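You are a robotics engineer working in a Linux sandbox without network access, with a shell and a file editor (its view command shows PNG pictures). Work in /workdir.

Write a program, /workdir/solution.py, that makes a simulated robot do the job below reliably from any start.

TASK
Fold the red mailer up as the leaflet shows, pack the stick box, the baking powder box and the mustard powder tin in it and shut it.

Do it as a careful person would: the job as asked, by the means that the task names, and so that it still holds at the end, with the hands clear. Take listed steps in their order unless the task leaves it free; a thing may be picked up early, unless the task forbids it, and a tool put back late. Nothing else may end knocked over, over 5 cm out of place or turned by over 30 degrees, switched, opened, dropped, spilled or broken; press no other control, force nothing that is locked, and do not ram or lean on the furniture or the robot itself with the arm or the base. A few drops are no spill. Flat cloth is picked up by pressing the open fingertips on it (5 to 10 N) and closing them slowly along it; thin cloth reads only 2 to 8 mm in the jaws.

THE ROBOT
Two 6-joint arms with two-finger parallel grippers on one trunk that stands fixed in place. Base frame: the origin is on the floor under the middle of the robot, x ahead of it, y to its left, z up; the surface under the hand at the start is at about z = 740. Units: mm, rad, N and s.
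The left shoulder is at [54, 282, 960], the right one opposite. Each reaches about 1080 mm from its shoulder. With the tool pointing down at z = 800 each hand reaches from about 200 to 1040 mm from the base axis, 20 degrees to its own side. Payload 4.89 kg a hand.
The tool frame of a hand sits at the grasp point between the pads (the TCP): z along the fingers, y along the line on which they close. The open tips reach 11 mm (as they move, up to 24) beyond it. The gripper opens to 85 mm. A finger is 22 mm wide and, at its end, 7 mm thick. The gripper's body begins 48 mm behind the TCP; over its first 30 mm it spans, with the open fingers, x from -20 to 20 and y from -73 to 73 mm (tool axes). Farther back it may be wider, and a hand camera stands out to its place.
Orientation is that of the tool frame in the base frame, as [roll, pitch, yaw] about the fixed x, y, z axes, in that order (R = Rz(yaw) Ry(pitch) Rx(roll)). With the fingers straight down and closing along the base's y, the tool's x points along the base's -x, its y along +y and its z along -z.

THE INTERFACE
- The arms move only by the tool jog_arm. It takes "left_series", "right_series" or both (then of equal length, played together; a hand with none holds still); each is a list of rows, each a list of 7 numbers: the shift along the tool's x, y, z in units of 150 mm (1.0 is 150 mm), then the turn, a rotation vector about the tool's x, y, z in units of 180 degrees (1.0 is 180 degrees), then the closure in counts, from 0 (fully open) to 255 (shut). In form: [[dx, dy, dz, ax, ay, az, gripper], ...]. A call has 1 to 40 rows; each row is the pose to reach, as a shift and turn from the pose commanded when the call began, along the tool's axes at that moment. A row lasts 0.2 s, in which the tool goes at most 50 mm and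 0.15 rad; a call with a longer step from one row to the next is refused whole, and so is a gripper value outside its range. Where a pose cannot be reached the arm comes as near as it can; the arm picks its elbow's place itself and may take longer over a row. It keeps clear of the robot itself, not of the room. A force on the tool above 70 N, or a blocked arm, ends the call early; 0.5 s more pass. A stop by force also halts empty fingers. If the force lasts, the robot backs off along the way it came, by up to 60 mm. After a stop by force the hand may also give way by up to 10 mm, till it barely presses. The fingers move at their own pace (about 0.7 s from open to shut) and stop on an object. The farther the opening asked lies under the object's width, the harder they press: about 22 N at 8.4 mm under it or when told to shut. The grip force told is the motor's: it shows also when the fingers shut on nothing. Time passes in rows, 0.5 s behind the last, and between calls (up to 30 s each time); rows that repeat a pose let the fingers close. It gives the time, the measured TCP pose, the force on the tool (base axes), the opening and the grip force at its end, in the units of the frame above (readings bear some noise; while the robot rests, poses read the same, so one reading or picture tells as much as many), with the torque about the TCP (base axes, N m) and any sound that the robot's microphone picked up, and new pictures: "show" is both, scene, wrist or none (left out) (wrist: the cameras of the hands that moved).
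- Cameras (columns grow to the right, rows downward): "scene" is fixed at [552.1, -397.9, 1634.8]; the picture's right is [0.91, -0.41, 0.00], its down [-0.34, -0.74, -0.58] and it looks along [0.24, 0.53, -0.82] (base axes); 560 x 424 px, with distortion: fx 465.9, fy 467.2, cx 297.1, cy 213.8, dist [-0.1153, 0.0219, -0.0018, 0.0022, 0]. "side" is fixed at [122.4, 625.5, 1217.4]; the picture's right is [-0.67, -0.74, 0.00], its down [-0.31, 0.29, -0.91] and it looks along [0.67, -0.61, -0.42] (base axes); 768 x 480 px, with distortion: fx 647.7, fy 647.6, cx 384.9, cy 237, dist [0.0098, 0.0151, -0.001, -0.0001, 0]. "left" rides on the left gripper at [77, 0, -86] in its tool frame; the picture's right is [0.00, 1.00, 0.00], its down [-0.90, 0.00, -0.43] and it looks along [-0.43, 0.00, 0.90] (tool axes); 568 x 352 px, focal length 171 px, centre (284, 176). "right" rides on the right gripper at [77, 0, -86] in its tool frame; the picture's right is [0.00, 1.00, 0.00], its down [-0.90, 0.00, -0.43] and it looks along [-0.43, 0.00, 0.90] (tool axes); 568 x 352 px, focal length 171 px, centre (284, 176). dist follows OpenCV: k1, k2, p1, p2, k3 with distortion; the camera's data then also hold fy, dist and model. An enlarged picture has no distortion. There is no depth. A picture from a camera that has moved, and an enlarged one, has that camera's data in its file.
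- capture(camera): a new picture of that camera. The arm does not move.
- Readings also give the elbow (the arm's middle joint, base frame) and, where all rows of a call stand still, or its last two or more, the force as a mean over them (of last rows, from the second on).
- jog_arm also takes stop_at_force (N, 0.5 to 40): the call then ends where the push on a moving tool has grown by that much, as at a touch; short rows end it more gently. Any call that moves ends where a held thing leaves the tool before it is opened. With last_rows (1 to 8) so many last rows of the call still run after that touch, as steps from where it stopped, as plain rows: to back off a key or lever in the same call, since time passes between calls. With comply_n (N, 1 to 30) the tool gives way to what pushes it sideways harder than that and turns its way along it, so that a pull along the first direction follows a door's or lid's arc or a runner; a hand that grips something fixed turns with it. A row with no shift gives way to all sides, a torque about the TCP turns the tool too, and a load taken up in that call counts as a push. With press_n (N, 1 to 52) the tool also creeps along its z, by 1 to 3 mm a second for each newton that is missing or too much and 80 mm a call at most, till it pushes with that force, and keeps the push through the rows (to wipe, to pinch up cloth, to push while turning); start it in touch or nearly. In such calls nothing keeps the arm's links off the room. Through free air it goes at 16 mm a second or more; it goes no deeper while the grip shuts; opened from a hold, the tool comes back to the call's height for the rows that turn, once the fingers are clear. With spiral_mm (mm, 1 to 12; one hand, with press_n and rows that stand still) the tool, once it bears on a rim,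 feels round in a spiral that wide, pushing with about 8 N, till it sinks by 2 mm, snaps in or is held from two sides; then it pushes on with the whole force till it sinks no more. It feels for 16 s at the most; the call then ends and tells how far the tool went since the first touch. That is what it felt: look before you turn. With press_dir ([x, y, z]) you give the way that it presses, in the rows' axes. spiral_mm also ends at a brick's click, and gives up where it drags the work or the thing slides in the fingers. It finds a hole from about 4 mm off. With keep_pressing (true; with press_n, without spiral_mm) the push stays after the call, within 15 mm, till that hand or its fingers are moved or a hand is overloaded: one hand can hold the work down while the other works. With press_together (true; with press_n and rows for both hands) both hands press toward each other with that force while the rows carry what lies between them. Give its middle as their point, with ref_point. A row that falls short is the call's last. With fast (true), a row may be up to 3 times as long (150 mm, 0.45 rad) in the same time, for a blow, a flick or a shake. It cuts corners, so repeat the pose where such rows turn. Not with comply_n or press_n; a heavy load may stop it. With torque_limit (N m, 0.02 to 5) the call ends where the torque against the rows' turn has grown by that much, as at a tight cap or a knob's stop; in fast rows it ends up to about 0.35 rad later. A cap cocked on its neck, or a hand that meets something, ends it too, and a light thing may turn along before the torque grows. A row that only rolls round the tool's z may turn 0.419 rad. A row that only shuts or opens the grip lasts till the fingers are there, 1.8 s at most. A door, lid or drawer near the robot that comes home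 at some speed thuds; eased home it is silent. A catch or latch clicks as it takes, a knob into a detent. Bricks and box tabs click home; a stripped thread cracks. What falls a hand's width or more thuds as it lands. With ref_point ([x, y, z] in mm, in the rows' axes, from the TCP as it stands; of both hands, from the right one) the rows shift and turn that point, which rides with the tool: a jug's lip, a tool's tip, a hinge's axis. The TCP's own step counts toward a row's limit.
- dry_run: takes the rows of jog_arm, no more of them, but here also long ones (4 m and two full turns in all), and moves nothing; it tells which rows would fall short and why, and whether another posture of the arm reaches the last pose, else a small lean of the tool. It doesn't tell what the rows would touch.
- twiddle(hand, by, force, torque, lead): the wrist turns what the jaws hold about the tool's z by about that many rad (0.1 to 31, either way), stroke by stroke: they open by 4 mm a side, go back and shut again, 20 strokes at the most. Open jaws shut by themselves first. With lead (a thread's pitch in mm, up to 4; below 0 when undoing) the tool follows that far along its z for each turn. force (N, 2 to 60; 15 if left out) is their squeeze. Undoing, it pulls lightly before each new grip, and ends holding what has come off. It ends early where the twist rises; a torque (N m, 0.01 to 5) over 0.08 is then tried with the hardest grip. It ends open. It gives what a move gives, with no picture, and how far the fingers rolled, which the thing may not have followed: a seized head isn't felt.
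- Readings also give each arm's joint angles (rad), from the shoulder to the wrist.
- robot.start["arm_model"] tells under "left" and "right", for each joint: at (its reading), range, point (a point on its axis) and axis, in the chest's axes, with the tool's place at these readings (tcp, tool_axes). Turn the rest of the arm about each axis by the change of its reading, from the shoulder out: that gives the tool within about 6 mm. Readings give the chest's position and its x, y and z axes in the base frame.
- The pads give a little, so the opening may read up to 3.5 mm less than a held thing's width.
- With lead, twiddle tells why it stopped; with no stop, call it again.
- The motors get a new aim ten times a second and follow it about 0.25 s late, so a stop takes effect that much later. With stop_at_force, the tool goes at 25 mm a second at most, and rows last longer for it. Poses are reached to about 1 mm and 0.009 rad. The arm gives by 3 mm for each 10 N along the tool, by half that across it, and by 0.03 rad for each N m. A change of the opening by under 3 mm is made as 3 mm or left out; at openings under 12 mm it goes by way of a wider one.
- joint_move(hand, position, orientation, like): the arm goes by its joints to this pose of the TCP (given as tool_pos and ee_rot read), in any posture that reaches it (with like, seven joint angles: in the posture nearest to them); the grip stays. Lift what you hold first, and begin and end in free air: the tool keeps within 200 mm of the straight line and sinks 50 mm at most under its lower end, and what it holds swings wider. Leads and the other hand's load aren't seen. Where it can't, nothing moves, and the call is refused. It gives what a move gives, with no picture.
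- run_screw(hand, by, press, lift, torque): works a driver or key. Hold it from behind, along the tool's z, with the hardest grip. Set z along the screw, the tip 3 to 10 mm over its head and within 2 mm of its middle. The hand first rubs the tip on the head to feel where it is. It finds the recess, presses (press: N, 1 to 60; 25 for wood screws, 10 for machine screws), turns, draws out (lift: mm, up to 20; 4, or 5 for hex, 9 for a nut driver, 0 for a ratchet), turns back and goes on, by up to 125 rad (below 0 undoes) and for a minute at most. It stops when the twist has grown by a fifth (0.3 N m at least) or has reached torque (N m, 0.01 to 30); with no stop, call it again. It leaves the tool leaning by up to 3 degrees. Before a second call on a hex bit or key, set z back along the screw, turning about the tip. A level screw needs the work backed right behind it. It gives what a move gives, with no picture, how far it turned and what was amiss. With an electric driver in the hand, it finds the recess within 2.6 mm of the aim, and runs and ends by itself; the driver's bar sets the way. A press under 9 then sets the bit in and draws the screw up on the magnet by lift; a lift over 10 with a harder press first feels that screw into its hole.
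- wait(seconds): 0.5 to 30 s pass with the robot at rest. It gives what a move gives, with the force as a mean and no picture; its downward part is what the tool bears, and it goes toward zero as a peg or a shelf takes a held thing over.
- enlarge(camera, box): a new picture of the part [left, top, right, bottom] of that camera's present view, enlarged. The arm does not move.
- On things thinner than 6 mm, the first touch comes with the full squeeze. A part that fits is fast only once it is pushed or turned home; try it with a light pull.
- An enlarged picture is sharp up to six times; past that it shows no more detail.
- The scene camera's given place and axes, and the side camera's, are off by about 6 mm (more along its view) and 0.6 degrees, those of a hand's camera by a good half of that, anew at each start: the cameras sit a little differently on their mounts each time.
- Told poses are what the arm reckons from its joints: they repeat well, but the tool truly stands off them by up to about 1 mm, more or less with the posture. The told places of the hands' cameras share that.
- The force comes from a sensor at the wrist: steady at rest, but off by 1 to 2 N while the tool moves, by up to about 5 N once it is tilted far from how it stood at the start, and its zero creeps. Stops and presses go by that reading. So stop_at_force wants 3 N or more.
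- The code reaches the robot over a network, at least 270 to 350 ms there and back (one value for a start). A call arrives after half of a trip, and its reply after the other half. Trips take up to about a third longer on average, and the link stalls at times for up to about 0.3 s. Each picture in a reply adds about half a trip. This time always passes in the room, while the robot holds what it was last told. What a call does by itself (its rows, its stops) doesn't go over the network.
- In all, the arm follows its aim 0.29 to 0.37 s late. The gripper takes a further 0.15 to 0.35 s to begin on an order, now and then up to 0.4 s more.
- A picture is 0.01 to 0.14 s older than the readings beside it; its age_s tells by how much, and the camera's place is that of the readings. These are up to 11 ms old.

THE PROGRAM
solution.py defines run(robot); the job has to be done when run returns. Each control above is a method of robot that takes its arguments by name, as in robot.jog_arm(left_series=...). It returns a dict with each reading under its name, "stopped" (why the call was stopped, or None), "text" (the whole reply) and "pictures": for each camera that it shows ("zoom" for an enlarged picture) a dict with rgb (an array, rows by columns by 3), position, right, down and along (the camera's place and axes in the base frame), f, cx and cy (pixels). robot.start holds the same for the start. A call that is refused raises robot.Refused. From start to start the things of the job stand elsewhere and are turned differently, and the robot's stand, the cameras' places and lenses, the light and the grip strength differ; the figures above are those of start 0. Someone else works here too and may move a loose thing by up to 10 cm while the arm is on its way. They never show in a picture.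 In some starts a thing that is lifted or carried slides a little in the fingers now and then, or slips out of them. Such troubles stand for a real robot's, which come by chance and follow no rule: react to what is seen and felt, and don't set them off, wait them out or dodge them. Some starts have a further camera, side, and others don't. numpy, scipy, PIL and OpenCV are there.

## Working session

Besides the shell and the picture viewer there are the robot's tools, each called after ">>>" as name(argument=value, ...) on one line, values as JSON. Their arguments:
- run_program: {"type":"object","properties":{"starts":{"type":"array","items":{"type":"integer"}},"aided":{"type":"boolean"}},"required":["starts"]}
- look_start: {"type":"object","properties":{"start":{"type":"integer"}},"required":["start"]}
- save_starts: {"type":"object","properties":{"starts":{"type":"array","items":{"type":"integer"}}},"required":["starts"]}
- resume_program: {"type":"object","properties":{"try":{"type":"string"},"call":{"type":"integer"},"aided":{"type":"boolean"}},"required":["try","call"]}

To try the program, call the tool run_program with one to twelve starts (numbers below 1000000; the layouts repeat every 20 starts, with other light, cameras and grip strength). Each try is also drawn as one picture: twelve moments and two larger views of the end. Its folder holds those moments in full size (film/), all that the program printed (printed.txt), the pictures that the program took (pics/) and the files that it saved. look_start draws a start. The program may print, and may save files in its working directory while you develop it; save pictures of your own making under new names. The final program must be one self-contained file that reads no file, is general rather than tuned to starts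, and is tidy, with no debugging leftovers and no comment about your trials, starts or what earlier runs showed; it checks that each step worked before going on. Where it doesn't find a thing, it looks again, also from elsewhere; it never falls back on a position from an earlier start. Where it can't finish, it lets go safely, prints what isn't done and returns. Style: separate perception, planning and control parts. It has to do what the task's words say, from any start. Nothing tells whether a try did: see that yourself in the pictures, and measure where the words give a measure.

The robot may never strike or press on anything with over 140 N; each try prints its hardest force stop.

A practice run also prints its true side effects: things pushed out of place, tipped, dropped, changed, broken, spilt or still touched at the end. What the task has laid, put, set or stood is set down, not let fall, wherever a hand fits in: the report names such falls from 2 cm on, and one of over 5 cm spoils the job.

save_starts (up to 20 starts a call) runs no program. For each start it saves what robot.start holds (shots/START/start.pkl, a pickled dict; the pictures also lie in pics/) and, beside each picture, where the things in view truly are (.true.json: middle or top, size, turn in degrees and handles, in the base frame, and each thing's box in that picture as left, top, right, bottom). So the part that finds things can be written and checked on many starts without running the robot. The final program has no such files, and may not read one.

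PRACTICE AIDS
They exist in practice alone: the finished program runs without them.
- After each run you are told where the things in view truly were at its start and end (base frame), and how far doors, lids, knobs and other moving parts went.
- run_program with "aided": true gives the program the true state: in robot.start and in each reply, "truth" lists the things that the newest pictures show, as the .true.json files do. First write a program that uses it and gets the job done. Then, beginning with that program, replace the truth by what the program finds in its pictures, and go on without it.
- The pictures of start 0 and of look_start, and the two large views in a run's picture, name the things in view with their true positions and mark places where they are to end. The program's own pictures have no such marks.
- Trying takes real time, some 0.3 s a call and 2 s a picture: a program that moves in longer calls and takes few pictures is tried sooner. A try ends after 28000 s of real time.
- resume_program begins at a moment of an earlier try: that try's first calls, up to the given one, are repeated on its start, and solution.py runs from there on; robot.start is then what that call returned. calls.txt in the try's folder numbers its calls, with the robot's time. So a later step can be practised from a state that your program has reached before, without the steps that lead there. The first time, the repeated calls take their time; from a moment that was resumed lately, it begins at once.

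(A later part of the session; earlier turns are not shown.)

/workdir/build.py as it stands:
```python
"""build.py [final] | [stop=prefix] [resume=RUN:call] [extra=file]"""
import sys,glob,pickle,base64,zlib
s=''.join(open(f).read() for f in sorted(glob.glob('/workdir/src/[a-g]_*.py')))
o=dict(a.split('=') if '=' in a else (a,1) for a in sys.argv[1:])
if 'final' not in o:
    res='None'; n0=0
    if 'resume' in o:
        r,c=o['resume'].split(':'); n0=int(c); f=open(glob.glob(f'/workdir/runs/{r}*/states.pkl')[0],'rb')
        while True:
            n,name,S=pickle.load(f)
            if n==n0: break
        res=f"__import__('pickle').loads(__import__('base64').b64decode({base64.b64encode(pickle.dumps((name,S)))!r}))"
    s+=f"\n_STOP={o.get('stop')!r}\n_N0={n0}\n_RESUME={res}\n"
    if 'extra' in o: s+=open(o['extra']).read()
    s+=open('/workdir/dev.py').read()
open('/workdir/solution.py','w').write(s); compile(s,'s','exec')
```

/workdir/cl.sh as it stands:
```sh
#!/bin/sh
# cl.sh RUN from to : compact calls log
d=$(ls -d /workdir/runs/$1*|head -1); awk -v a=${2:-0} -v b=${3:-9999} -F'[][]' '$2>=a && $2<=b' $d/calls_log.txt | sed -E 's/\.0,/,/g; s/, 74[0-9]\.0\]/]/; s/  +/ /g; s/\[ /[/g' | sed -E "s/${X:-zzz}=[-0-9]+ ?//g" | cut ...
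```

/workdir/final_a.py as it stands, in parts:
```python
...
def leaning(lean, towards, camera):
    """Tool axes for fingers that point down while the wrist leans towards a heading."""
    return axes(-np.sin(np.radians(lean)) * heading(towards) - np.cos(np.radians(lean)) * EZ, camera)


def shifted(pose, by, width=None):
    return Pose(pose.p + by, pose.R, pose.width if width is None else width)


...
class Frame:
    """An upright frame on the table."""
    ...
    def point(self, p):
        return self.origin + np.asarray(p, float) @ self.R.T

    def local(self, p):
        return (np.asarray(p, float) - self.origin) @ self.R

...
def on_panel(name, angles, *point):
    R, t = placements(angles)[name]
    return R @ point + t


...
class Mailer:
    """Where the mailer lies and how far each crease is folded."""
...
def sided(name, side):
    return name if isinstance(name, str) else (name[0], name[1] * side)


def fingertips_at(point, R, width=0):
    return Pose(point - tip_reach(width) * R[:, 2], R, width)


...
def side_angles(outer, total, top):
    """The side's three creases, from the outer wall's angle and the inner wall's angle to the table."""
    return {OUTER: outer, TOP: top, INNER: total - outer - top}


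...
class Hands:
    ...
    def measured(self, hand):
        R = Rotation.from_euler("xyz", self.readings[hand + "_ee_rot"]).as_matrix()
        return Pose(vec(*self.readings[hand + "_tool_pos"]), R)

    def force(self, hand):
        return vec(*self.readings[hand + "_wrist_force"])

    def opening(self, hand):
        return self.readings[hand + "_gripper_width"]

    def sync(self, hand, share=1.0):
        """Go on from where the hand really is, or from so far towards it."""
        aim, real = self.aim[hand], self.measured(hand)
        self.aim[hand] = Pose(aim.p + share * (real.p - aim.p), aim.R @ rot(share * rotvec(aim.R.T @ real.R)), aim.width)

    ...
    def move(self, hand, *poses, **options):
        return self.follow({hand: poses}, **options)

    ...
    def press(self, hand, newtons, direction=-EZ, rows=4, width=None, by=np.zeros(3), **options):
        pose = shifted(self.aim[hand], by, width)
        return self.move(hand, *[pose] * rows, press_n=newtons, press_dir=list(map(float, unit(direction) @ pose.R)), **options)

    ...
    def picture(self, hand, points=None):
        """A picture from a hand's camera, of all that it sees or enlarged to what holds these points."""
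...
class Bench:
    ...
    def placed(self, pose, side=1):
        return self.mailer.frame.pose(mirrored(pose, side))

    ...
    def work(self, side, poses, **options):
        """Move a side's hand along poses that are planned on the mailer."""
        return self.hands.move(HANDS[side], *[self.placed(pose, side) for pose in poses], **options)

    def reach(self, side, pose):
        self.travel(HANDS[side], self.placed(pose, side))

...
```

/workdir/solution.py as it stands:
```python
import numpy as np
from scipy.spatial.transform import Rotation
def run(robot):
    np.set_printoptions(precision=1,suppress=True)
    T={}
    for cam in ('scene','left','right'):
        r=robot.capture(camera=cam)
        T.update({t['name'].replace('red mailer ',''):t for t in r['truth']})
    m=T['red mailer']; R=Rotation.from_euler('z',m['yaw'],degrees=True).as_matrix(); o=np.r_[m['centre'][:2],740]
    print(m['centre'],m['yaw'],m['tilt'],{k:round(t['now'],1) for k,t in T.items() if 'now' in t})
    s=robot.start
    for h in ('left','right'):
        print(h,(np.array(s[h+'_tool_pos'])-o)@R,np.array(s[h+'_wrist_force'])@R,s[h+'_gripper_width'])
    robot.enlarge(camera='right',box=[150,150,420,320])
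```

>>> resume_program(try="089_start109", call=251, aided=true)

```text
start 109: the program ran to its end; ended at 640 s after 4 calls; force stops 0; side effects: gift box left side is still touched; gift box left roll is still touched; gift box left inner is still touched; gift box right dust is still touched; gift box right back ear is still touched; picture: runs/097_start109/film.png
truly, at the start (base frame, mm): red mailer middle [562.0, -135.0, 741.0], turned -78.0 degrees; stick box middle [509.0, 247.0, 749.0], turned 169.0 degrees; red mailer inside top [566.0, -134.0, 743.0], turned -78.0 degrees; baking powder box middle [665.0, -482.0, 749.0], turned -24.0 degrees; mustard powder tin middle [757.0, -362.0, 749.0], turned 171.0 degrees; red mailer left inner wall middle [521.0, 66.0, 741.0], turned to 0.0 degrees (shut 90.0, open 0.0); red mailer left back ear middle [625.0, 1.0, 741.0], turned to 0.0 degrees (shut 90.0, open 0.0); red mailer left wall top middle [528.0, 31.0, 741.0], turned to 0.0 degrees (shut 90.0, open 0.0); red mailer left outer wall middle [536.0, -5.0, 741.0], turned to -0.0 degrees (shut 90.0, open 0.0); red mailer left lid wing middle [714.0, 11.0, 741.0], turned to 0.0 degrees (shut 90.0, open 0.0); red mailer left front ear middle [451.0, -35.0, 741.0], turned to -0.0 degrees (shut 90.0, open 0.0); red mailer back wall middle [650.0, -117.0, 741.0], turned to -0.0 degrees (shut 90.0, open 0.0); red mailer right inner wall middle [603.0, -336.0, 741.0], turned to 0.0 degrees (shut 90.0, open 0.0); red mailer lid middle [737.0, -99.0, 741.0], turned to -0.0 degrees (shut 90.0, open 0.0); red mailer right wall top middle [596.0, -300.0, 741.0], turned to 0.0 degrees (shut 90.0, open 0.0); red mailer front wall middle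 [474.0, -153.0, 741.0], turned to 0.0 degrees (shut 90.0, open 0.0)
truly, at the end (base frame, mm): red mailer middle [556.0, -3.0, 741.0], turned -93.0 degrees; stick box middle [503.0, 327.0, 749.0], turned -180.0 degrees; red mailer inside top [560.0, -3.0, 743.0], turned -93.0 degrees; baking powder box middle [665.0, -482.0, 749.0], turned -24.0 degrees; mustard powder tin middle [765.0, -433.0, 749.0], turned -179.0 degrees; red mailer left wall top middle [562.0, 98.0, 812.0], turned to 6.3 degrees (shut 90.0, open 0.0); red mailer left inner wall middle [560.0, 70.0, 797.0], turned to 119.6 degrees (shut 90.0, open 0.0); red mailer right back ear middle [582.0, -99.0, 773.0], turned to 91.0 degrees (shut 90.0, open 0.0); red mailer left outer wall middle [562.0, 97.0, 775.0], turned to 87.9 degrees (shut 90.0, open 0.0); red mailer right front ear middle [510.0, -103.0, 778.0], turned to 71.9 degrees (shut 90.0, open 0.0); red mailer left back ear middle [592.0, 91.0, 773.0], turned to 89.4 degrees (shut 90.0, open 0.0); red mailer left front ear middle [522.0, 95.0, 779.0], turned to 88.9 degrees (shut 90.0, open 0.0); red mailer right outer wall middle [549.0, -135.0, 742.0], turned to 0.1 degrees (shut 90.0, open 0.0); red mailer left lid wing middle [619.0, 106.0, 863.0], turned to 0.7 degrees (shut 90.0, open 0.0); red mailer right lid wing middle [608.0, -118.0, 863.0], turned to -3.5 degrees (shut 90.0, open 0.0); red mailer right wall top middle [547.0, -171.0, 742.0], turned to -0.5 degrees (shut 90.0, open 0.0)
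truly, parts that move: red mailer left inner wall turns from 90 (shut) to 0 (open) degrees: 0 at the start, 0 to 119.8 on the way, 119.6 at the end; red mailer left back ear turns from 90 (shut) to 0 (open) degrees: 0 at the start, 0 to 89.4 on the way, 89.4 at the end; red mailer left wall top turns from 90 (shut) to 0 (open) degrees: 0 at the start, 0 to 6.3 on the way, 6.3 at the end; red mailer left outer wall turns from 90 (shut) to 0 (open) degrees: -0 at the start, -0 to 87.9 on the way, 87.9 at the end; red mailer left lid wing turns from 90 (shut) to 0 (open) degrees: 0 at the start, -1.2 to 17.3 on the way, 0.7 at the end; red mailer left front ear turns from 90 (shut) to 0 (open) degrees: -0 at the start, -0 to 88.9 on the way, 88.9 at the end; red mailer back wall turns from 90 (shut) to 0 (open) degrees: -0 at the start, -0 to -0 on the way, -0 at the end; red mailer right inner wall turns from 90 (shut) to 0 (open) degrees: 0 at the start, 0 to 0 on the way, 0 at the end
[556.0, -3.0, 741.0] -93.0 0 {'left wall top': 6.3, 'left inner wall': 119.7, 'left outer wall': 87.9, 'right back ear': 89.0, 'left back ear': 89.4, 'right front ear': 74.0, 'left front ear': 88.9, 'right lid wing': -3.5, 'left lid wing': -0.8, 'right outer wall': 0.1, 'right wall top': -0.5}
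left [-84.1   7.5  77.6] [-0.7 -0.4  0.1] 36.8
right [101.5   6.9  78.6] [ 0.9  1.3 15.1] 31.6
```

>>> resume_program(try="089_start109", call=252, aided=true)

```text
start 109: the program ran to its end; ended at 644 s after 4 calls; force stops 0; side effects: gift box left side is still touched; gift box left inner is still touched; gift box right front ear is still touched; gift box right dust is still touched; gift box right back ear is still touched; picture: runs/098_start109/film.png
truly, at the start (base frame, mm): red mailer middle [562.0, -135.0, 741.0], turned -78.0 degrees; stick box middle [509.0, 247.0, 749.0], turned 169.0 degrees; red mailer inside top [566.0, -134.0, 743.0], turned -78.0 degrees; baking powder box middle [665.0, -482.0, 749.0], turned -24.0 degrees; mustard powder tin middle [757.0, -362.0, 749.0], turned 171.0 degrees; red mailer left inner wall middle [521.0, 66.0, 741.0], turned to 0.0 degrees (shut 90.0, open 0.0); red mailer left back ear middle [625.0, 1.0, 741.0], turned to 0.0 degrees (shut 90.0, open 0.0); red mailer left wall top middle [528.0, 31.0, 741.0], turned to 0.0 degrees (shut 90.0, open 0.0); red mailer left outer wall middle [536.0, -5.0, 741.0], turned to -0.0 degrees (shut 90.0, open 0.0); red mailer left lid wing middle [714.0, 11.0, 741.0], turned to 0.0 degrees (shut 90.0, open 0.0); red mailer left front ear middle [451.0, -35.0, 741.0], turned to -0.0 degrees (shut 90.0, open 0.0); red mailer back wall middle [650.0, -117.0, 741.0], turned to -0.0 degrees (shut 90.0, open 0.0); red mailer right inner wall middle [603.0, -336.0, 741.0], turned to 0.0 degrees (shut 90.0, open 0.0); red mailer lid middle [737.0, -99.0, 741.0], turned to -0.0 degrees (shut 90.0, open 0.0); red mailer right wall top middle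 [596.0, -300.0, 741.0], turned to 0.0 degrees (shut 90.0, open 0.0); red mailer front wall middle [474.0, -153.0, 741.0], turned to 0.0 degrees (shut 90.0, open 0.0)
truly, at the end (base frame, mm): red mailer middle [557.0, -3.0, 741.0], turned -93.0 degrees; stick box middle [503.0, 327.0, 749.0], turned -180.0 degrees; red mailer inside top [561.0, -3.0, 743.0], turned -93.0 degrees; baking powder box middle [665.0, -482.0, 749.0], turned -24.0 degrees; mustard powder tin middle [765.0, -433.0, 749.0], turned -179.0 degrees; red mailer left wall top middle [562.0, 93.0, 811.0], turned to 36.0 degrees (shut 90.0, open 0.0); red mailer left inner wall middle [561.0, 77.0, 784.0], turned to 118.8 degrees (shut 90.0, open 0.0); red mailer left outer wall middle [562.0, 95.0, 775.0], turned to 89.9 degrees (shut 90.0, open 0.0); red mailer right back ear middle [583.0, -99.0, 774.0], turned to 90.9 degrees (shut 90.0, open 0.0); red mailer left back ear middle [593.0, 91.0, 774.0], turned to 89.5 degrees (shut 90.0, open 0.0); red mailer right front ear middle [509.0, -103.0, 779.0], turned to 71.1 degrees (shut 90.0, open 0.0); red mailer left front ear middle [522.0, 94.0, 779.0], turned to 89.5 degrees (shut 90.0, open 0.0); red mailer right outer wall middle [550.0, -135.0, 742.0], turned to 0.1 degrees (shut 90.0, open 0.0); red mailer left lid wing middle [616.0, 106.0, 863.0], turned to 7.0 degrees (shut 90.0, open 0.0); red mailer right lid wing middle [608.0, -118.0, 863.0], turned to -3.1 degrees (shut 90.0, open 0.0); red mailer right wall top middle [548.0, -171.0, 742.0], turned to -0.5 degrees (shut 90.0, open 0.0)
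truly, parts that move: red mailer left inner wall turns from 90 (shut) to 0 (open) degrees: 0 at the start, 0 to 120.3 on the way, 118.8 at the end; red mailer left back ear turns from 90 (shut) to 0 (open) degrees: 0 at the start, 0 to 89.5 on the way, 89.5 at the end; red mailer left wall top turns from 90 (shut) to 0 (open) degrees: 0 at the start, 0 to 36 on the way, 36 at the end; red mailer left outer wall turns from 90 (shut) to 0 (open) degrees: -0 at the start, -0 to 89.9 on the way, 89.9 at the end; red mailer left lid wing turns from 90 (shut) to 0 (open) degrees: 0 at the start, -1.2 to 17.3 on the way, 7 at the end; red mailer left front ear turns from 90 (shut) to 0 (open) degrees: -0 at the start, -0 to 89.5 on the way, 89.5 at the end; red mailer back wall turns from 90 (shut) to 0 (open) degrees: -0 at the start, -0 to -0 on the way, -0 at the end; red mailer right inner wall turns from 90 (shut) to 0 (open) degrees: 0 at the start, 0 to 0 on the way, 0 at the end
[557.0, -3.0, 741.0] -93.0 0 {'left wall top': 34.2, 'left inner wall': 118.6, 'left outer wall': 89.8, 'right back ear': 90.9, 'left back ear': 89.5, 'right front ear': 71.4, 'left front ear': 89.4, 'right outer wall': 0.1, 'left lid wing': 6.7, 'right lid wing': -3.1, 'right wall top': -0.5}
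left [-88.6   5.9  69.4] [ 8.8 -1.1 21. ] 23.2
right [101.5   3.9  59.2] [ 0.4 -0.1  4.5] 32.1
```

>>> resume_program(try="089_start109", call=242, aided=true)

```text
start 109: the program ran to its end; ended at 622 s after 4 calls; force stops 0; side effects: gift box right front ear is still touched; gift box left side is still touched; gift box left inner is still touched; picture: runs/099_start109/film.png
truly, at the start (base frame, mm): red mailer middle [562.0, -135.0, 741.0], turned -78.0 degrees; stick box middle [509.0, 247.0, 749.0], turned 169.0 degrees; red mailer inside top [566.0, -134.0, 743.0], turned -78.0 degrees; baking powder box middle [665.0, -482.0, 749.0], turned -24.0 degrees; mustard powder tin middle [757.0, -362.0, 749.0], turned 171.0 degrees; red mailer left inner wall middle [521.0, 66.0, 741.0], turned to 0.0 degrees (shut 90.0, open 0.0); red mailer left back ear middle [625.0, 1.0, 741.0], turned to 0.0 degrees (shut 90.0, open 0.0); red mailer left wall top middle [528.0, 31.0, 741.0], turned to 0.0 degrees (shut 90.0, open 0.0); red mailer left outer wall middle [536.0, -5.0, 741.0], turned to -0.0 degrees (shut 90.0, open 0.0); red mailer left lid wing middle [714.0, 11.0, 741.0], turned to 0.0 degrees (shut 90.0, open 0.0); red mailer left front ear middle [451.0, -35.0, 741.0], turned to -0.0 degrees (shut 90.0, open 0.0); red mailer back wall middle [650.0, -117.0, 741.0], turned to -0.0 degrees (shut 90.0, open 0.0); red mailer right inner wall middle [603.0, -336.0, 741.0], turned to 0.0 degrees (shut 90.0, open 0.0); red mailer lid middle [737.0, -99.0, 741.0], turned to -0.0 degrees (shut 90.0, open 0.0); red mailer right wall top middle [596.0, -300.0, 741.0], turned to 0.0 degrees (shut 90.0, open 0.0); red mailer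 front wall middle [474.0, -153.0, 741.0], turned to 0.0 degrees (shut 90.0, open 0.0)
truly, at the end (base frame, mm): red mailer middle [559.0, -3.0, 741.0], turned -92.0 degrees; stick box middle [503.0, 327.0, 749.0], turned -180.0 degrees; red mailer inside top [563.0, -3.0, 743.0], turned -92.0 degrees; baking powder box middle [665.0, -482.0, 749.0], turned -24.0 degrees; mustard powder tin middle [765.0, -433.0, 749.0], turned -179.0 degrees; red mailer left wall top middle [562.0, 97.0, 812.0], turned to 6.3 degrees (shut 90.0, open 0.0); red mailer left inner wall middle [561.0, 70.0, 797.0], turned to 119.6 degrees (shut 90.0, open 0.0); red mailer left outer wall middle [562.0, 97.0, 775.0], turned to 88.0 degrees (shut 90.0, open 0.0); red mailer left back ear middle [601.0, 91.0, 779.0], turned to 88.9 degrees (shut 90.0, open 0.0); red mailer left front ear middle [524.0, 94.0, 778.0], turned to 89.0 degrees (shut 90.0, open 0.0); red mailer right back ear middle [596.0, -102.0, 779.0], turned to 82.7 degrees (shut 90.0, open 0.0); red mailer right front ear middle [517.0, -101.0, 778.0], turned to 80.6 degrees (shut 90.0, open 0.0); red mailer right lid wing middle [634.0, -117.0, 861.0], turned to -1.4 degrees (shut 90.0, open 0.0); red mailer left lid wing middle [633.0, 106.0, 862.0], turned to 18.2 degrees (shut 90.0, open 0.0); red mailer right outer wall middle [555.0, -135.0, 742.0], turned to 0.0 degrees (shut 90.0, open 0.0); red mailer right wall top middle [554.0, -172.0, 742.0], turned to -0.5 degrees (shut 90.0, open 0.0)
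truly, parts that move: red mailer left inner wall turns from 90 (shut) to 0 (open) degrees: 0 at the start, 0 to 119.7 on the way, 119.6 at the end; red mailer left back ear turns from 90 (shut) to 0 (open) degrees: 0 at the start, 0 to 89.4 on the way, 88.9 at the end; red mailer left wall top turns from 90 (shut) to 0 (open) degrees: 0 at the start, 0 to 6.7 on the way, 6.3 at the end; red mailer left outer wall turns from 90 (shut) to 0 (open) degrees: -0 at the start, -0 to 88.7 on the way, 88 at the end; red mailer left lid wing turns from 90 (shut) to 0 (open) degrees: 0 at the start, 0 to 28.8 on the way, 18.2 at the end; red mailer left front ear turns from 90 (shut) to 0 (open) degrees: -0 at the start, -0 to 89.4 on the way, 89 at the end; red mailer back wall turns from 90 (shut) to 0 (open) degrees: -0 at the start, -0 to 76.9 on the way, 76.2 at the end; red mailer right inner wall turns from 90 (shut) to 0 (open) degrees: 0 at the start, 0 to 0 on the way, 0 at the end
[559.0, -3.0, 741.0] -92.0 0 {'left wall top': 6.3, 'left inner wall': 119.6, 'left outer wall': 88.0, 'left back ear': 88.9, 'left front ear': 89.0, 'right back ear': 82.7, 'right front ear': 80.7, 'right lid wing': -1.4, 'left lid wing': 18.2, 'right outer wall': 0.0, 'right wall top': -0.5}
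left [-83.7   6.1  77.5] [ 0.3 -0.3 -0.2] 36.8
right [100.8   4.7  87.7] [0.5 1.5 1.3] 60.3
```

>>> resume_program(try="089_start109", call=246, aided=true)

```text
start 109: the program ran to its end; ended at 630 s after 4 calls; force stops 0; side effects: gift box right front ear is still touched; gift box right back ear is still touched; gift box left side is still touched; gift box left roll is still touched; gift box left inner is still touched; gift box right dust is still touched; picture: runs/100_start109/film.png
truly, at the start (base frame, mm): red mailer middle [562.0, -135.0, 741.0], turned -78.0 degrees; stick box middle [509.0, 247.0, 749.0], turned 169.0 degrees; red mailer inside top [566.0, -134.0, 743.0], turned -78.0 degrees; baking powder box middle [665.0, -482.0, 749.0], turned -24.0 degrees; mustard powder tin middle [757.0, -362.0, 749.0], turned 171.0 degrees; red mailer left inner wall middle [521.0, 66.0, 741.0], turned to 0.0 degrees (shut 90.0, open 0.0); red mailer left back ear middle [625.0, 1.0, 741.0], turned to 0.0 degrees (shut 90.0, open 0.0); red mailer left wall top middle [528.0, 31.0, 741.0], turned to 0.0 degrees (shut 90.0, open 0.0); red mailer left outer wall middle [536.0, -5.0, 741.0], turned to -0.0 degrees (shut 90.0, open 0.0); red mailer left lid wing middle [714.0, 11.0, 741.0], turned to 0.0 degrees (shut 90.0, open 0.0); red mailer left front ear middle [451.0, -35.0, 741.0], turned to -0.0 degrees (shut 90.0, open 0.0); red mailer back wall middle [650.0, -117.0, 741.0], turned to -0.0 degrees (shut 90.0, open 0.0); red mailer right inner wall middle [603.0, -336.0, 741.0], turned to 0.0 degrees (shut 90.0, open 0.0); red mailer lid middle [737.0, -99.0, 741.0], turned to -0.0 degrees (shut 90.0, open 0.0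); red mailer right wall top middle [596.0, -300.0, 741.0], turned to 0.0 degrees (shut 90.0, open 0.0); red mailer front wall middle [474.0, -153.0, 741.0], turned to 0.0 degrees (shut 90.0, open 0.0)
truly, at the end (base frame, mm): red mailer middle [556.0, -3.0, 741.0], turned -93.0 degrees; stick box middle [503.0, 327.0, 749.0], turned -180.0 degrees; red mailer inside top [560.0, -3.0, 743.0], turned -93.0 degrees; baking powder box middle [665.0, -482.0, 749.0], turned -24.0 degrees; mustard powder tin middle [765.0, -433.0, 749.0], turned -179.0 degrees; red mailer left wall top middle [562.0, 98.0, 812.0], turned to 6.3 degrees (shut 90.0, open 0.0); red mailer left inner wall middle [561.0, 70.0, 797.0], turned to 119.7 degrees (shut 90.0, open 0.0); red mailer left outer wall middle [562.0, 97.0, 775.0], turned to 88.0 degrees (shut 90.0, open 0.0); red mailer left back ear middle [596.0, 90.0, 776.0], turned to 89.2 degrees (shut 90.0, open 0.0); red mailer right back ear middle [585.0, -102.0, 776.0], turned to 83.3 degrees (shut 90.0, open 0.0); red mailer left front ear middle [526.0, 95.0, 777.0], turned to 89.1 degrees (shut 90.0, open 0.0); red mailer right front ear middle [514.0, -100.0, 777.0], turned to 79.0 degrees (shut 90.0, open 0.0); red mailer right lid wing middle [612.0, -118.0, 863.0], turned to -2.0 degrees (shut 90.0, open 0.0); red mailer left lid wing middle [616.0, 105.0, 863.0], turned to 18.4 degrees (shut 90.0, open 0.0); red mailer right outer wall middle [549.0, -134.0, 742.0], turned to 0.1 degrees (shut 90.0, open 0.0); red mailer right wall top middle [547.0, -171.0, 742.0], turned to -0.5 degrees (shut 90.0, open 0.0)
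truly, parts that move: red mailer left inner wall turns from 90 (shut) to 0 (open) degrees: 0 at the start, 0 to 119.7 on the way, 119.7 at the end; red mailer left back ear turns from 90 (shut) to 0 (open) degrees: 0 at the start, 0 to 89.2 on the way, 89.2 at the end; red mailer left wall top turns from 90 (shut) to 0 (open) degrees: 0 at the start, 0 to 6.3 on the way, 6.3 at the end; red mailer left outer wall turns from 90 (shut) to 0 (open) degrees: -0 at the start, -0 to 88.1 on the way, 88 at the end; red mailer left lid wing turns from 90 (shut) to 0 (open) degrees: 0 at the start, 0 to 18.4 on the way, 18.4 at the end; red mailer left front ear turns from 90 (shut) to 0 (open) degrees: -0 at the start, -0 to 89.1 on the way, 89.1 at the end; red mailer back wall turns from 90 (shut) to 0 (open) degrees: -0 at the start, -0 to -0 on the way, -0 at the end; red mailer right inner wall turns from 90 (shut) to 0 (open) degrees: 0 at the start, 0 to 0 on the way, 0 at the end
[556.0, -3.0, 741.0] -93.0 0 {'left wall top': 6.3, 'left inner wall': 119.7, 'left outer wall': 88.0, 'left back ear': 89.2, 'right back ear': 83.3, 'left front ear': 89.1, 'right front ear': 79.0, 'right lid wing': -2.0, 'left lid wing': 18.4, 'right outer wall': 0.1, 'right wall top': -0.5}
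left [-84.    7.5  77.6] [-0.4 -0.1  0.1] 36.8
right [101.1   7.5  82.6] [0.8 0.6 7.3] 43.3
```

```bash
cd /workdir; python3 - <<'E'
from PIL import Image
import glob
fs=[glob.glob(f'/workdir/runs/{r}_start109/pics/*_zoom.png')[0] for r in ('093','094','099','100','096','097')]
ims=[Image.open(f).convert('RGB') for f in fs]
w,h=ims[0].size
W=Image.new('RGB',(w*2,h*3))
for j,i in enumerate(ims): W.paste(i.resize((w,h)),((j%2)*w,(j//2)*h))
W.save('/tmp/v.png')
E
```

```text
(no output)
```

View /tmp/v.png

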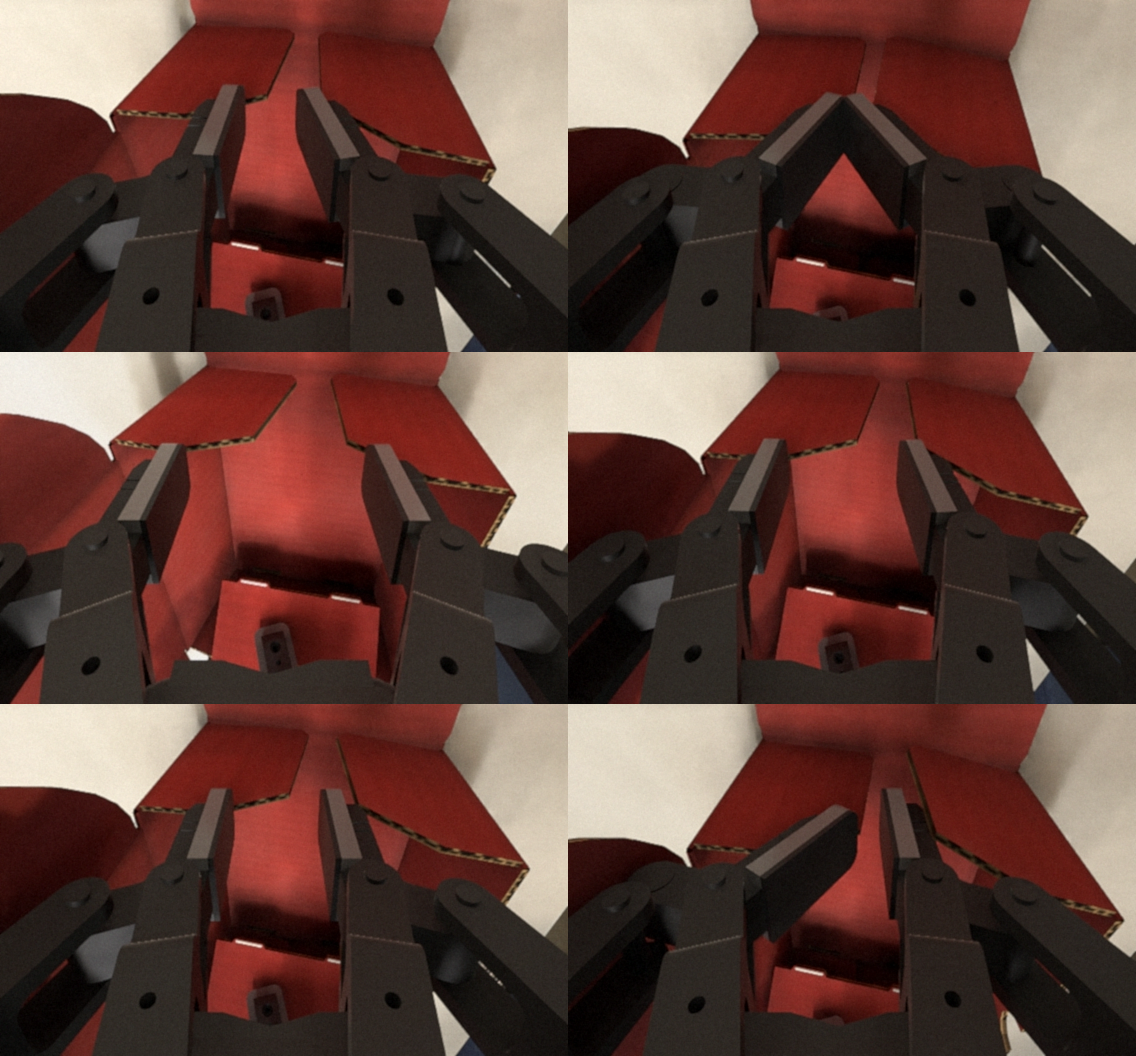

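```bash
cd /workdir
cat > x2.py <<'E'

VARIANTS=[(133,125,0,0),(133,125,4,0),(133,125,-4,0),(133,125,4,-3),(130,122,4,0),(130,122,-4,0),(139,129,4,0)]
def truth_now(b):
    T={}
    for cam in ('scene','right'):
        r=_spy.r.capture(camera=cam); T.update({t['name'].replace('red mailer ',''):t for t in r['truth']})
    b.hands.readings.update({k:v for k,v in r.items() if k.startswith(('left_','right_'))})
    m=T['red mailer']; F=Frame((*m['centre'][:2],740),np.radians(m['yaw']))
    A={}
    for w,e,k in (('front','right front ear',FRONT_EAR),('back','right back ear',BACK_EAR)):
        A[k]=T[e]['now']; y=F.local(T[e]['centre'])[1]
        A[w]=T[w+' wall']['now'] if w+' wall' in T else min(np.arange(55,95,.5),key=lambda a:abs(on_panel(k,{w:a,k:A[k]},121.2,90.7*(1 if w=='back' else -1),1.5)[1]-y))
    return F,A
def on_ears2(front,back,xf,xb,ef,eb):
    angles = {"front": front, "back": back, FRONT_EAR: ef, BACK_EAR: eb}
    h=lambda x: np.interp(x,(95,122,147.5),(121.5,120,106))
    a, b = on_panel(FRONT_EAR, angles, xf, -h(xf), CARD / 2), on_panel(BACK_EAR, angles, xb, h(xb), CARD / 2)
    return fingertips_at((a + b) / 2, leaning(14, -45, EX), min(b[1] - a[1] - 5, MAX_OPENING))
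def experiment(b):
    hands=b.hands; hand='right'; side=1; b.holds={}
    F,A=truth_now(b)
    for h in b.arms:
        hands.sync(h); hands.aim[h]=hands.aim[h]._replace(width=min(85,hands.opening(h)))
    for i,(xf,xb,dy,dx) in enumerate(VARIANTS):
        F,A=truth_now(b)
        b.mailer=Mailer(Frame(F.point((dx,dy,0)),F.yaw),{**A,**{sided(k,-1):v for k,v in {**side_angles(90,213,7),FRONT_EAR:90,BACK_EAR:90}.items()}})
        poses=[on_ears2(*w,xf,xb,min(A[FRONT_EAR]+1,86),min(A[BACK_EAR]+1,86)) for w in np.linspace((A['front'],A['back']),(90,90),5)]
        if i: hands.move(hand,b.placed(shifted(poses[0],45*EZ)))
        else: b.reach(side, shifted(poses[0], 45 * EZ))
        b.work(side, [shifted(poses[0], 14 * EZ)])
        b.work(side, [shifted(poses[0], -16 * EZ)], step=3, stop_at_force=4)
        for p, q in zip(poses, poses[1:]):
            hands.press(hand, 8, rows=3)
            hands.press(hand, 8, rows=2, width=q.width, by=(b.placed(q, side).p - b.placed(p, side).p) * (1, 1, 0))
        z0=hands.aim[hand].p[2]-740
        hands.press(hand, 20, rows=6, keep_pressing=True)
        z1=hands.aim[hand].p[2]-740
        _spy.r.wait(seconds=3)
        F2,B=truth_now(b); _spy.r.enlarge(camera='right',box=[150,150,420,320])
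        f=lambda A:' '.join(f'{A[k]:.0f}' for k in ('front','back',FRONT_EAR,BACK_EAR))
        print((xf,xb,dy,dx),f'w {poses[0].width:.0f}>{poses[-1].width:.0f} |',f(A),'->',f(B),f'| plan {poses[-1].p[2]:.1f} z {z0:.1f} {z1:.1f} {hands.measured(hand).p[2]-740:.1f} F {hands.force(hand)[2]:.0f} moved',F.local(F2.point((97,0,0)))[:2]-(97,0))
        hands.sync(hand); hands.move(hand,shifted(hands.aim[hand],50*EZ),step=15); hands.sync(hand)
E
python3 build.py resume=090:214 extra=x2.py
```

```text
(no output)
```

>>> resume_program(try="089_start109", call=223, aided=true)

```text
start 109: the program crashed; ended at 581 s after 2 calls; force stops 0; side effects: gift box left side is still touched; gift box left inner is still touched; picture: runs/101_start109/film.png
truly, at the start (base frame, mm): red mailer middle [562.0, -135.0, 741.0], turned -78.0 degrees; stick box middle [509.0, 247.0, 749.0], turned 169.0 degrees; red mailer inside top [566.0, -134.0, 743.0], turned -78.0 degrees; baking powder box middle [665.0, -482.0, 749.0], turned -24.0 degrees; mustard powder tin middle [757.0, -362.0, 749.0], turned 171.0 degrees; red mailer left inner wall middle [521.0, 66.0, 741.0], turned to 0.0 degrees (shut 90.0, open 0.0); red mailer left back ear middle [625.0, 1.0, 741.0], turned to 0.0 degrees (shut 90.0, open 0.0); red mailer left wall top middle [528.0, 31.0, 741.0], turned to 0.0 degrees (shut 90.0, open 0.0); red mailer left outer wall middle [536.0, -5.0, 741.0], turned to -0.0 degrees (shut 90.0, open 0.0); red mailer left lid wing middle [714.0, 11.0, 741.0], turned to 0.0 degrees (shut 90.0, open 0.0); red mailer left front ear middle [451.0, -35.0, 741.0], turned to -0.0 degrees (shut 90.0, open 0.0); red mailer back wall middle [650.0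, -117.0, 741.0], turned to -0.0 degrees (shut 90.0, open 0.0); red mailer right inner wall middle [603.0, -336.0, 741.0], turned to 0.0 degrees (shut 90.0, open 0.0); red mailer lid middle [737.0, -99.0, 741.0], turned to -0.0 degrees (shut 90.0, open 0.0); red mailer right wall top middle [596.0, -300.0, 741.0], turned to 0.0 degrees (shut 90.0, open 0.0); red mailer front wall middle [474.0, -153.0, 741.0], turned to 0.0 degrees (shut 90.0, open 0.0)
truly, at the end (base frame, mm): red mailer middle [559.0, -1.0, 741.0], turned -91.0 degrees; stick box middle [503.0, 327.0, 749.0], turned -180.0 degrees; red mailer inside top [563.0, -2.0, 743.0], turned -91.0 degrees; baking powder box middle [665.0, -482.0, 749.0], turned -24.0 degrees; mustard powder tin middle [765.0, -433.0, 749.0], turned -179.0 degrees; red mailer left wall top middle [562.0, 97.0, 812.0], turned to 7.5 degrees (shut 90.0, open 0.0); red mailer left inner wall middle [561.0, 69.0, 797.0], turned to 117.4 degrees (shut 90.0, open 0.0); red mailer left outer wall middle [562.0, 97.0, 775.0], turned to 89.4 degrees (shut 90.0, open 0.0); red mailer left back ear middle [610.0, 93.0, 781.0], turned to 89.2 degrees (shut 90.0, open 0.0); red mailer left front ear middle [517.0, 95.0, 781.0], turned to 89.3 degrees (shut 90.0, open 0.0); red mailer left lid wing middle [646.0, 101.0, 859.0], turned to 44.2 degrees (shut 90.0, open 0.0); red mailer back wall middle [631.0, -3.0, 772.0], turned to 63.9 degrees (shut 90.0, open 0.0); red mailer front wall middle [491.0, 0.0, 772.0], turned to 68.5 degrees (shut 90.0, open 0.0); red mailer lid middle [660.0, -4.0, 855.0], turned to 10.7 degrees (shut 90.0, open 0.0); red mailer right lid wing middle [657.0, -116.0, 855.0], turned to 0.1 degrees (shut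 90.0, open 0.0); red mailer tuck flap middle [682.0, -5.0, 936.0], turned to 0.2 degrees (shut 90.0, open 0.0)
truly, parts that move: red mailer left inner wall turns from 90 (shut) to 0 (open) degrees: 0 at the start, 0 to 136.5 on the way, 117.4 at the end; red mailer left back ear turns from 90 (shut) to 0 (open) degrees: 0 at the start, -15.8 to 160 on the way, 89.2 at the end; red mailer left wall top turns from 90 (shut) to 0 (open) degrees: 0 at the start, -2.2 to 14.6 on the way, 7.5 at the end; red mailer left outer wall turns from 90 (shut) to 0 (open) degrees: -0 at the start, -0 to 90.6 on the way, 89.4 at the end; red mailer left lid wing turns from 90 (shut) to 0 (open) degrees: 0 at the start, 0 to 107.9 on the way, 44.2 at the end; red mailer left front ear turns from 90 (shut) to 0 (open) degrees: -0 at the start, -12 to 161.2 on the way, 89.3 at the end; red mailer back wall turns from 90 (shut) to 0 (open) degrees: -0 at the start, -0.1 to 147.4 on the way, 63.9 at the end; red mailer right inner wall turns from 90 (shut) to 0 (open) degrees: 0 at the start, 0 to 0.8 on the way, 0.5 at the end
Traceback (most recent call last):
  File "solution.py", line 2164, in run
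    try: experiment(b)
         ~~~~~~~~~~^^^
  File "solution.py", line 2036, in experiment
    F,A=truth_now(b)
        ~~~~~~~~~^^^
  File "solution.py", line 2026, in truth_now
    A[k]=T[e]['now']; y=F.local(T[e]['centre'])[1]
         ~^^^
KeyError: 'right front ear'
```

```bash
cd /workdir; python3 - <<'E'
s=open('x2.py').read()
s=s.replace("""    A={}
""","""    A={}
    b.hands.picture('right',F.point([(97,y,z) for y in (-50,50) for z in (20,60)])); U=_spy.truth; T.update(U); T.pop('front wall',0); T.pop('back wall',0); T.update({k:v for k,v in U.items()})
""")
s=s.replace("; _spy.r.enlarge(camera='right',box=[150,150,420,320])","")
open('x2.py','w').write(s)
E
python3 build.py resume=090:214 extra=x2.py
```

```text
(no output)
```

>>> resume_program(try="089_start109", call=223, aided=true)

```text
start 109: the program crashed; ended at 582 s after 3 calls; force stops 0; side effects: gift box left side is still touched; gift box left inner is still touched; picture: runs/102_start109/film.png
truly, at the start (base frame, mm): red mailer middle [562.0, -135.0, 741.0], turned -78.0 degrees; stick box middle [509.0, 247.0, 749.0], turned 169.0 degrees; red mailer inside top [566.0, -134.0, 743.0], turned -78.0 degrees; baking powder box middle [665.0, -482.0, 749.0], turned -24.0 degrees; mustard powder tin middle [757.0, -362.0, 749.0], turned 171.0 degrees; red mailer left inner wall middle [521.0, 66.0, 741.0], turned to 0.0 degrees (shut 90.0, open 0.0); red mailer left back ear middle [625.0, 1.0, 741.0], turned to 0.0 degrees (shut 90.0, open 0.0); red mailer left wall top middle [528.0, 31.0, 741.0], turned to 0.0 degrees (shut 90.0, open 0.0); red mailer left outer wall middle [536.0, -5.0, 741.0], turned to -0.0 degrees (shut 90.0, open 0.0);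 red mailer left lid wing middle [714.0, 11.0, 741.0], turned to 0.0 degrees (shut 90.0, open 0.0); red mailer left front ear middle [451.0, -35.0, 741.0], turned to -0.0 degrees (shut 90.0, open 0.0); red mailer back wall middle [650.0, -117.0, 741.0], turned to -0.0 degrees (shut 90.0, open 0.0); red mailer right inner wall middle [603.0, -336.0, 741.0], turned to 0.0 degrees (shut 90.0, open 0.0); red mailer lid middle [737.0, -99.0, 741.0], turned to -0.0 degrees (shut 90.0, open 0.0); red mailer right wall top middle [596.0, -300.0, 741.0], turned to 0.0 degrees (shut 90.0, open 0.0); red mailer front wall middle [474.0, -153.0, 741.0], turned to 0.0 degrees (shut 90.0, open 0.0)
truly, at the end (base frame, mm): red mailer middle [559.0, -1.0, 741.0], turned -91.0 degrees; stick box middle [503.0, 327.0, 749.0], turned -180.0 degrees; red mailer inside top [563.0, -2.0, 743.0], turned -91.0 degrees; baking powder box middle [665.0, -482.0, 749.0], turned -24.0 degrees; mustard powder tin middle [765.0, -433.0, 749.0], turned -179.0 degrees; red mailer left wall top middle [562.0, 97.0, 812.0], turned to 7.5 degrees (shut 90.0, open 0.0); red mailer left inner wall middle [561.0, 69.0, 797.0], turned to 117.4 degrees (shut 90.0, open 0.0); red mailer left outer wall middle [562.0, 97.0, 775.0], turned to 89.4 degrees (shut 90.0, open 0.0); red mailer left back ear middle [610.0, 93.0, 781.0], turned to 89.2 degrees (shut 90.0, open 0.0); red mailer left front ear middle [517.0, 95.0, 781.0], turned to 89.3 degrees (shut 90.0, open 0.0); red mailer left lid wing middle [646.0, 101.0, 859.0], turned to 44.2 degrees (shut 90.0, open 0.0); red mailer back wall middle [631.0, -3.0, 772.0], turned to 63.9 degrees (shut 90.0, open 0.0); red mailer front wall middle [491.0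, 0.0, 772.0], turned to 68.5 degrees (shut 90.0, open 0.0); red mailer lid middle [660.0, -4.0, 855.0], turned to 10.7 degrees (shut 90.0, open 0.0); red mailer right lid wing middle [657.0, -116.0, 855.0], turned to 0.1 degrees (shut 90.0, open 0.0); red mailer tuck flap middle [682.0, -5.0, 936.0], turned to 0.2 degrees (shut 90.0, open 0.0)
truly, parts that move: red mailer left inner wall turns from 90 (shut) to 0 (open) degrees: 0 at the start, 0 to 117.4 on the way, 117.4 at the end; red mailer left back ear turns from 90 (shut) to 0 (open) degrees: 0 at the start, 0 to 89.2 on the way, 89.2 at the end; red mailer left wall top turns from 90 (shut) to 0 (open) degrees: 0 at the start, 0 to 7.5 on the way, 7.5 at the end; red mailer left outer wall turns from 90 (shut) to 0 (open) degrees: -0 at the start, -0 to 89.4 on the way, 89.4 at the end; red mailer left lid wing turns from 90 (shut) to 0 (open) degrees: 0 at the start, 0 to 44.2 on the way, 44.2 at the end; red mailer left front ear turns from 90 (shut) to 0 (open) degrees: -0 at the start, -0 to 89.3 on the way, 89.3 at the end; red mailer back wall turns from 90 (shut) to 0 (open) degrees: -0 at the start, -0 to 63.9 on the way, 63.9 at the end; red mailer right inner wall turns from 90 (shut) to 0 (open) degrees: 0 at the start, 0 to 0 on the way, 0 at the end
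Traceback (most recent call last):
  File "solution.py", line 2165, in run
    try: experiment(b)
         ~~~~~~~~~~^^^
  File "solution.py", line 2037, in experiment
    F,A=truth_now(b)
        ~~~~~~~~~^^^
  File "solution.py", line 2027, in truth_now
    A[k]=T[e]['now']; y=F.local(T[e]['centre'])[1]
         ~^^^
KeyError: 'right front ear'
```

```bash
cd /workdir; python3 - <<'E'
s=open('x2.py').read()
s=s.replace("""        A[k]=T[e]['now']""","""        if e not in T:
            A[k]=83; A[w]=T.get(w+' wall',{'now':{'front':68.5,'back':63.9}[w]})['now']; print('no',e); continue
        A[k]=T[e]['now']""")
open('x2.py','w').write(s)
E
python3 build.py resume=090:214 extra=x2.py
```

```text
(no output)
```

>>> resume_program(try="089_start109", call=223, aided=true)

```text
start 109: the program ran to its end; ended at 799 s after 147 calls; force stops 0; side effects: gift box left side is still touched; gift box left inner is still touched; picture: runs/103_start109/film.png
truly, at the start (base frame, mm): red mailer middle [562.0, -135.0, 741.0], turned -78.0 degrees; stick box middle [509.0, 247.0, 749.0], turned 169.0 degrees; red mailer inside top [566.0, -134.0, 743.0], turned -78.0 degrees; baking powder box middle [665.0, -482.0, 749.0], turned -24.0 degrees; mustard powder tin middle [757.0, -362.0, 749.0], turned 171.0 degrees; red mailer left inner wall middle [521.0, 66.0, 741.0], turned to 0.0 degrees (shut 90.0, open 0.0); red mailer left back ear middle [625.0, 1.0, 741.0], turned to 0.0 degrees (shut 90.0, open 0.0); red mailer left wall top middle [528.0, 31.0, 741.0], turned to 0.0 degrees (shut 90.0, open 0.0); red mailer left outer wall middle [536.0, -5.0, 741.0], turned to -0.0 degrees (shut 90.0, open 0.0); red mailer left lid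 wing middle [714.0, 11.0, 741.0], turned to 0.0 degrees (shut 90.0, open 0.0); red mailer left front ear middle [451.0, -35.0, 741.0], turned to -0.0 degrees (shut 90.0, open 0.0); red mailer back wall middle [650.0, -117.0, 741.0], turned to -0.0 degrees (shut 90.0, open 0.0); red mailer right inner wall middle [603.0, -336.0, 741.0], turned to 0.0 degrees (shut 90.0, open 0.0); red mailer lid middle [737.0, -99.0, 741.0], turned to -0.0 degrees (shut 90.0, open 0.0); red mailer right wall top middle [596.0, -300.0, 741.0], turned to 0.0 degrees (shut 90.0, open 0.0); red mailer front wall middle [474.0, -153.0, 741.0], turned to 0.0 degrees (shut 90.0, open 0.0)
truly, at the end (base frame, mm): red mailer middle [562.0, -4.0, 741.0], turned -90.0 degrees; stick box middle [503.0, 327.0, 749.0], turned -180.0 degrees; red mailer inside top [566.0, -4.0, 743.0], turned -90.0 degrees; baking powder box middle [665.0, -482.0, 749.0], turned -24.0 degrees; mustard powder tin middle [765.0, -433.0, 749.0], turned -179.0 degrees; red mailer left wall top middle [562.0, 97.0, 812.0], turned to 6.6 degrees (shut 90.0, open 0.0); red mailer left inner wall middle [562.0, 69.0, 797.0], turned to 119.2 degrees (shut 90.0, open 0.0); red mailer left outer wall middle [562.0, 96.0, 775.0], turned to 88.0 degrees (shut 90.0, open 0.0); red mailer left back ear middle [602.0, 92.0, 779.0], turned to 88.9 degrees (shut 90.0, open 0.0); red mailer left front ear middle [524.0, 92.0, 778.0], turned to 89.0 degrees (shut 90.0, open 0.0); red mailer right lid wing middle [648.0, -115.0, 860.0], turned to -1.4 degrees (shut 90.0, open 0.0); red mailer right back ear middle [603.0, -102.0, 779.0], turned to 82.8 degrees (shut 90.0, open 0.0); red mailer left lid wing middle [641.0, 108.0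, 861.0], turned to 13.0 degrees (shut 90.0, open 0.0); red mailer right front ear middle [524.0, -103.0, 778.0], turned to 80.9 degrees (shut 90.0, open 0.0); red mailer back wall middle [627.0, -3.0, 774.0], turned to 76.0 degrees (shut 90.0, open 0.0); red mailer front wall middle [499.0, -4.0, 774.0], turned to 78.7 degrees (shut 90.0, open 0.0)
truly, parts that move: red mailer left inner wall turns from 90 (shut) to 0 (open) degrees: 0 at the start, 0 to 120 on the way, 119.2 at the end; red mailer left back ear turns from 90 (shut) to 0 (open) degrees: 0 at the start, 0 to 89.4 on the way, 88.9 at the end; red mailer left wall top turns from 90 (shut) to 0 (open) degrees: 0 at the start, 0 to 7.5 on the way, 6.6 at the end; red mailer left outer wall turns from 90 (shut) to 0 (open) degrees: -0 at the start, -0 to 89.4 on the way, 88 at the end; red mailer left lid wing turns from 90 (shut) to 0 (open) degrees: 0 at the start, -3.9 to 44.2 on the way, 13 at the end; red mailer left front ear turns from 90 (shut) to 0 (open) degrees: -0 at the start, -0 to 89.4 on the way, 89 at the end; red mailer back wall turns from 90 (shut) to 0 (open) degrees: -0 at the start, -0 to 77.3 on the way, 76 at the end; red mailer right inner wall turns from 90 (shut) to 0 (open) degrees: 0 at the start, 0 to 0.4 on the way, 0.4 at the end
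no right front ear
no right back ear
no right front ear
no right back ear
(133, 125, 0, 0) w 85>40 | 68 64 83 83 -> 73 62 85 83 | plan 83.1 z 116.4 81.2 81.2 F 2 moved [ 1.  -1.7]
(133, 125, 4, 0) w 85>40 | 73 64 84 82 -> 90 85 82 90 | plan 83.1 z 79.2 70.3 70.3 F 11 moved [ 0. -1.]
(133, 125, -4, 0) w 67>40 | 78 77 82 83 -> 92 74 84 82 | plan 83.1 z 81.1 66.1 66.1 F 5 moved [ 1.7 11.1]
(133, 125, 4, -3) w 68>40 | 78 76 84 82 -> 80 90 84 83 | plan 83.1 z 83.4 82.3 82.3 F 19 moved [0. 0.]
(130, 122, 4, 0) w 74>46 | 78 77 83 83 -> 82 88 82 83 | plan 83.9 z 81.2 78.6 78.6 F 19 moved [-0. -1.]
(130, 122, -4, 0) w 74>47 | 78 77 81 82 -> 90 90 81 86 | plan 83.8 z 76.5 65.9 65.9 F 10 moved [0. 0.]
(139, 129, 4, 0) w 60>30 | 77 76 83 83 -> 84 89 82 86 | plan 81.4 z 80.8 75.9 75.9 F 16 moved [ 0. -1.]
```

```bash
cd /workdir; W=120 ./cl.sh 103 215 232; python3 - <<'E'
s=open('x2.py').read()
s=s.replace("VARIANTS=[(133,125,0,0),(133,125,4,0),(133,125,-4,0),(133,125,4,-3),(130,122,4,0),(130,122,-4,0),(139,129,4,0)]","VARIANTS=[(139,129,0,0),(139,129,3,0),(139,129,-3,0),(139,129,0,-3),(139,129,0,3),(139,129,5,0),(139,129,-5,0),(139,129,0,0)]")
s=s.replace("np.linspace((A['front'],A['back']),(90,90),5)","np.linspace((min(A['front'],69),min(A['back'],67)),(90,90),5)")
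s=s.replace("{'now':{'front':68.5,'back':63.9}[w]}","{'now':{'front':78.7,'back':76.9}[w]}")
s=s.replace("{**A,**{sided","{'lid':10,**A,**{sided")
open('x2.py','w').write(s)
E
python3 build.py resume=090:214 extra=x2.py
```

```text
[217] r 18 [206.3 19.3 283.6] F [-0. 2.2 -1.9] w 85.3 [559, -2] -91.0 0 fr=68 ba=64 li=11 beR=83 feL=89 beL=89 oL=89 tL=
[218] r 4 [128.8 2.1 190.5] F [0.3 1.5 -1.2] w 85.3 [559, -2] -92.0 0 fr=68 ba=64 li=11 beR=83 feL=89 beL=89 oL=89 tL=7 
[219] r 10 [121.3 -1. 162.3] F [0.4 1.5 -0.8] w 85.3 [559, -2] -92.0 0 fr=68 ba=64 li=11 feR=84 feL=89 beL=89 oL=89 tL=7
[220] r 3 8 [118.3 -2.2 151.8] F [0.5 1.5 -1.1] w 85.3 [559, -2] -92.0 0 fr=68 ba=64 feR=84 beR=83 feL=89 beL=89 oL=89 t
[221] r 2 8 [118.7 -3. 146.1] F [0.4 1.5 -0.9] w 79.9 [559, -2] -92.0 0 fr=68 ba=64 feR=84 beR=83 feL=89 beL=89 oL=89 tL
[222] r 3 8 [118.9 -3.1 135.8] F [0.7 1.3 -1. ] w 79.9 [559, -2] -92.0 0 fr=68 ba=64 feR=84 beR=83 feL=89 beL=89 oL=89 t
[223] r 2 8 [119.3 -5.4 136. ] F [0.4 1.5 -0.9] w 65.9 [559, -2] -92.0 0 fr=68 ba=64 feR=84 beR=83 feL=89 beL=89 oL=89 t
[224] r 3 8 [119.5 -5.6 126.5] F [0.4 1.7 -0.7] w 65.9 [559, -2] -92.0 0 fr=68 ba=64 feR=84 beR=83 feL=89 beL=89 oL=89 t
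[225] r 2 8 [120.3 -6.2 126.1] F [0.3 1.7 -0.6] w 53.2 [559, -2] -92.0 0 fr=68 ba=64 feR=84 beR=83 feL=89 beL=89 oL=89 t
[226] r 3 8 [120.5 -6.2 116.1] F [0.2 1.1 -0.9] w 53.2 [559, -2] -92.0 0 ba=64 feR=84 beR=83 feL=89 beL=89 oL=89 tL=7 iL
[227] r 2 8 [120.7 -7.3 116.4] F [0.1 1.3 -0.9] w 40.0 [559, -2] -92.0 0 ba=64 feR=84 beR=83 feL=89 beL=89 oL=89 tL=7 iL
[228] r 6 20 [120.8 -6.6 81.2] F [0.5 2.6 2.3] w 40.5 [559, -2] -92.0 0 feR=84 beR=83 feL=89 beL=89 oL=89 tL=7 iL=118 wL
[230] r 4 [120.6 -7.7 115.2] F [0.1 1.1 -1.5] w 40.0 [559, -2] -92.0 0 ba=64 feR=84 beR=82 feL=89 beL=89 oL=89 tL=7 iL=1
[232] r 2 [99.9 7.9 124.6] F [0.5 0.7 -0.4] w 85.3 [559, -2] -92.0 0 fr=73 ba=64 feR=84 beR=82 feL=89 beL=89 oL=89 tL=7 
```

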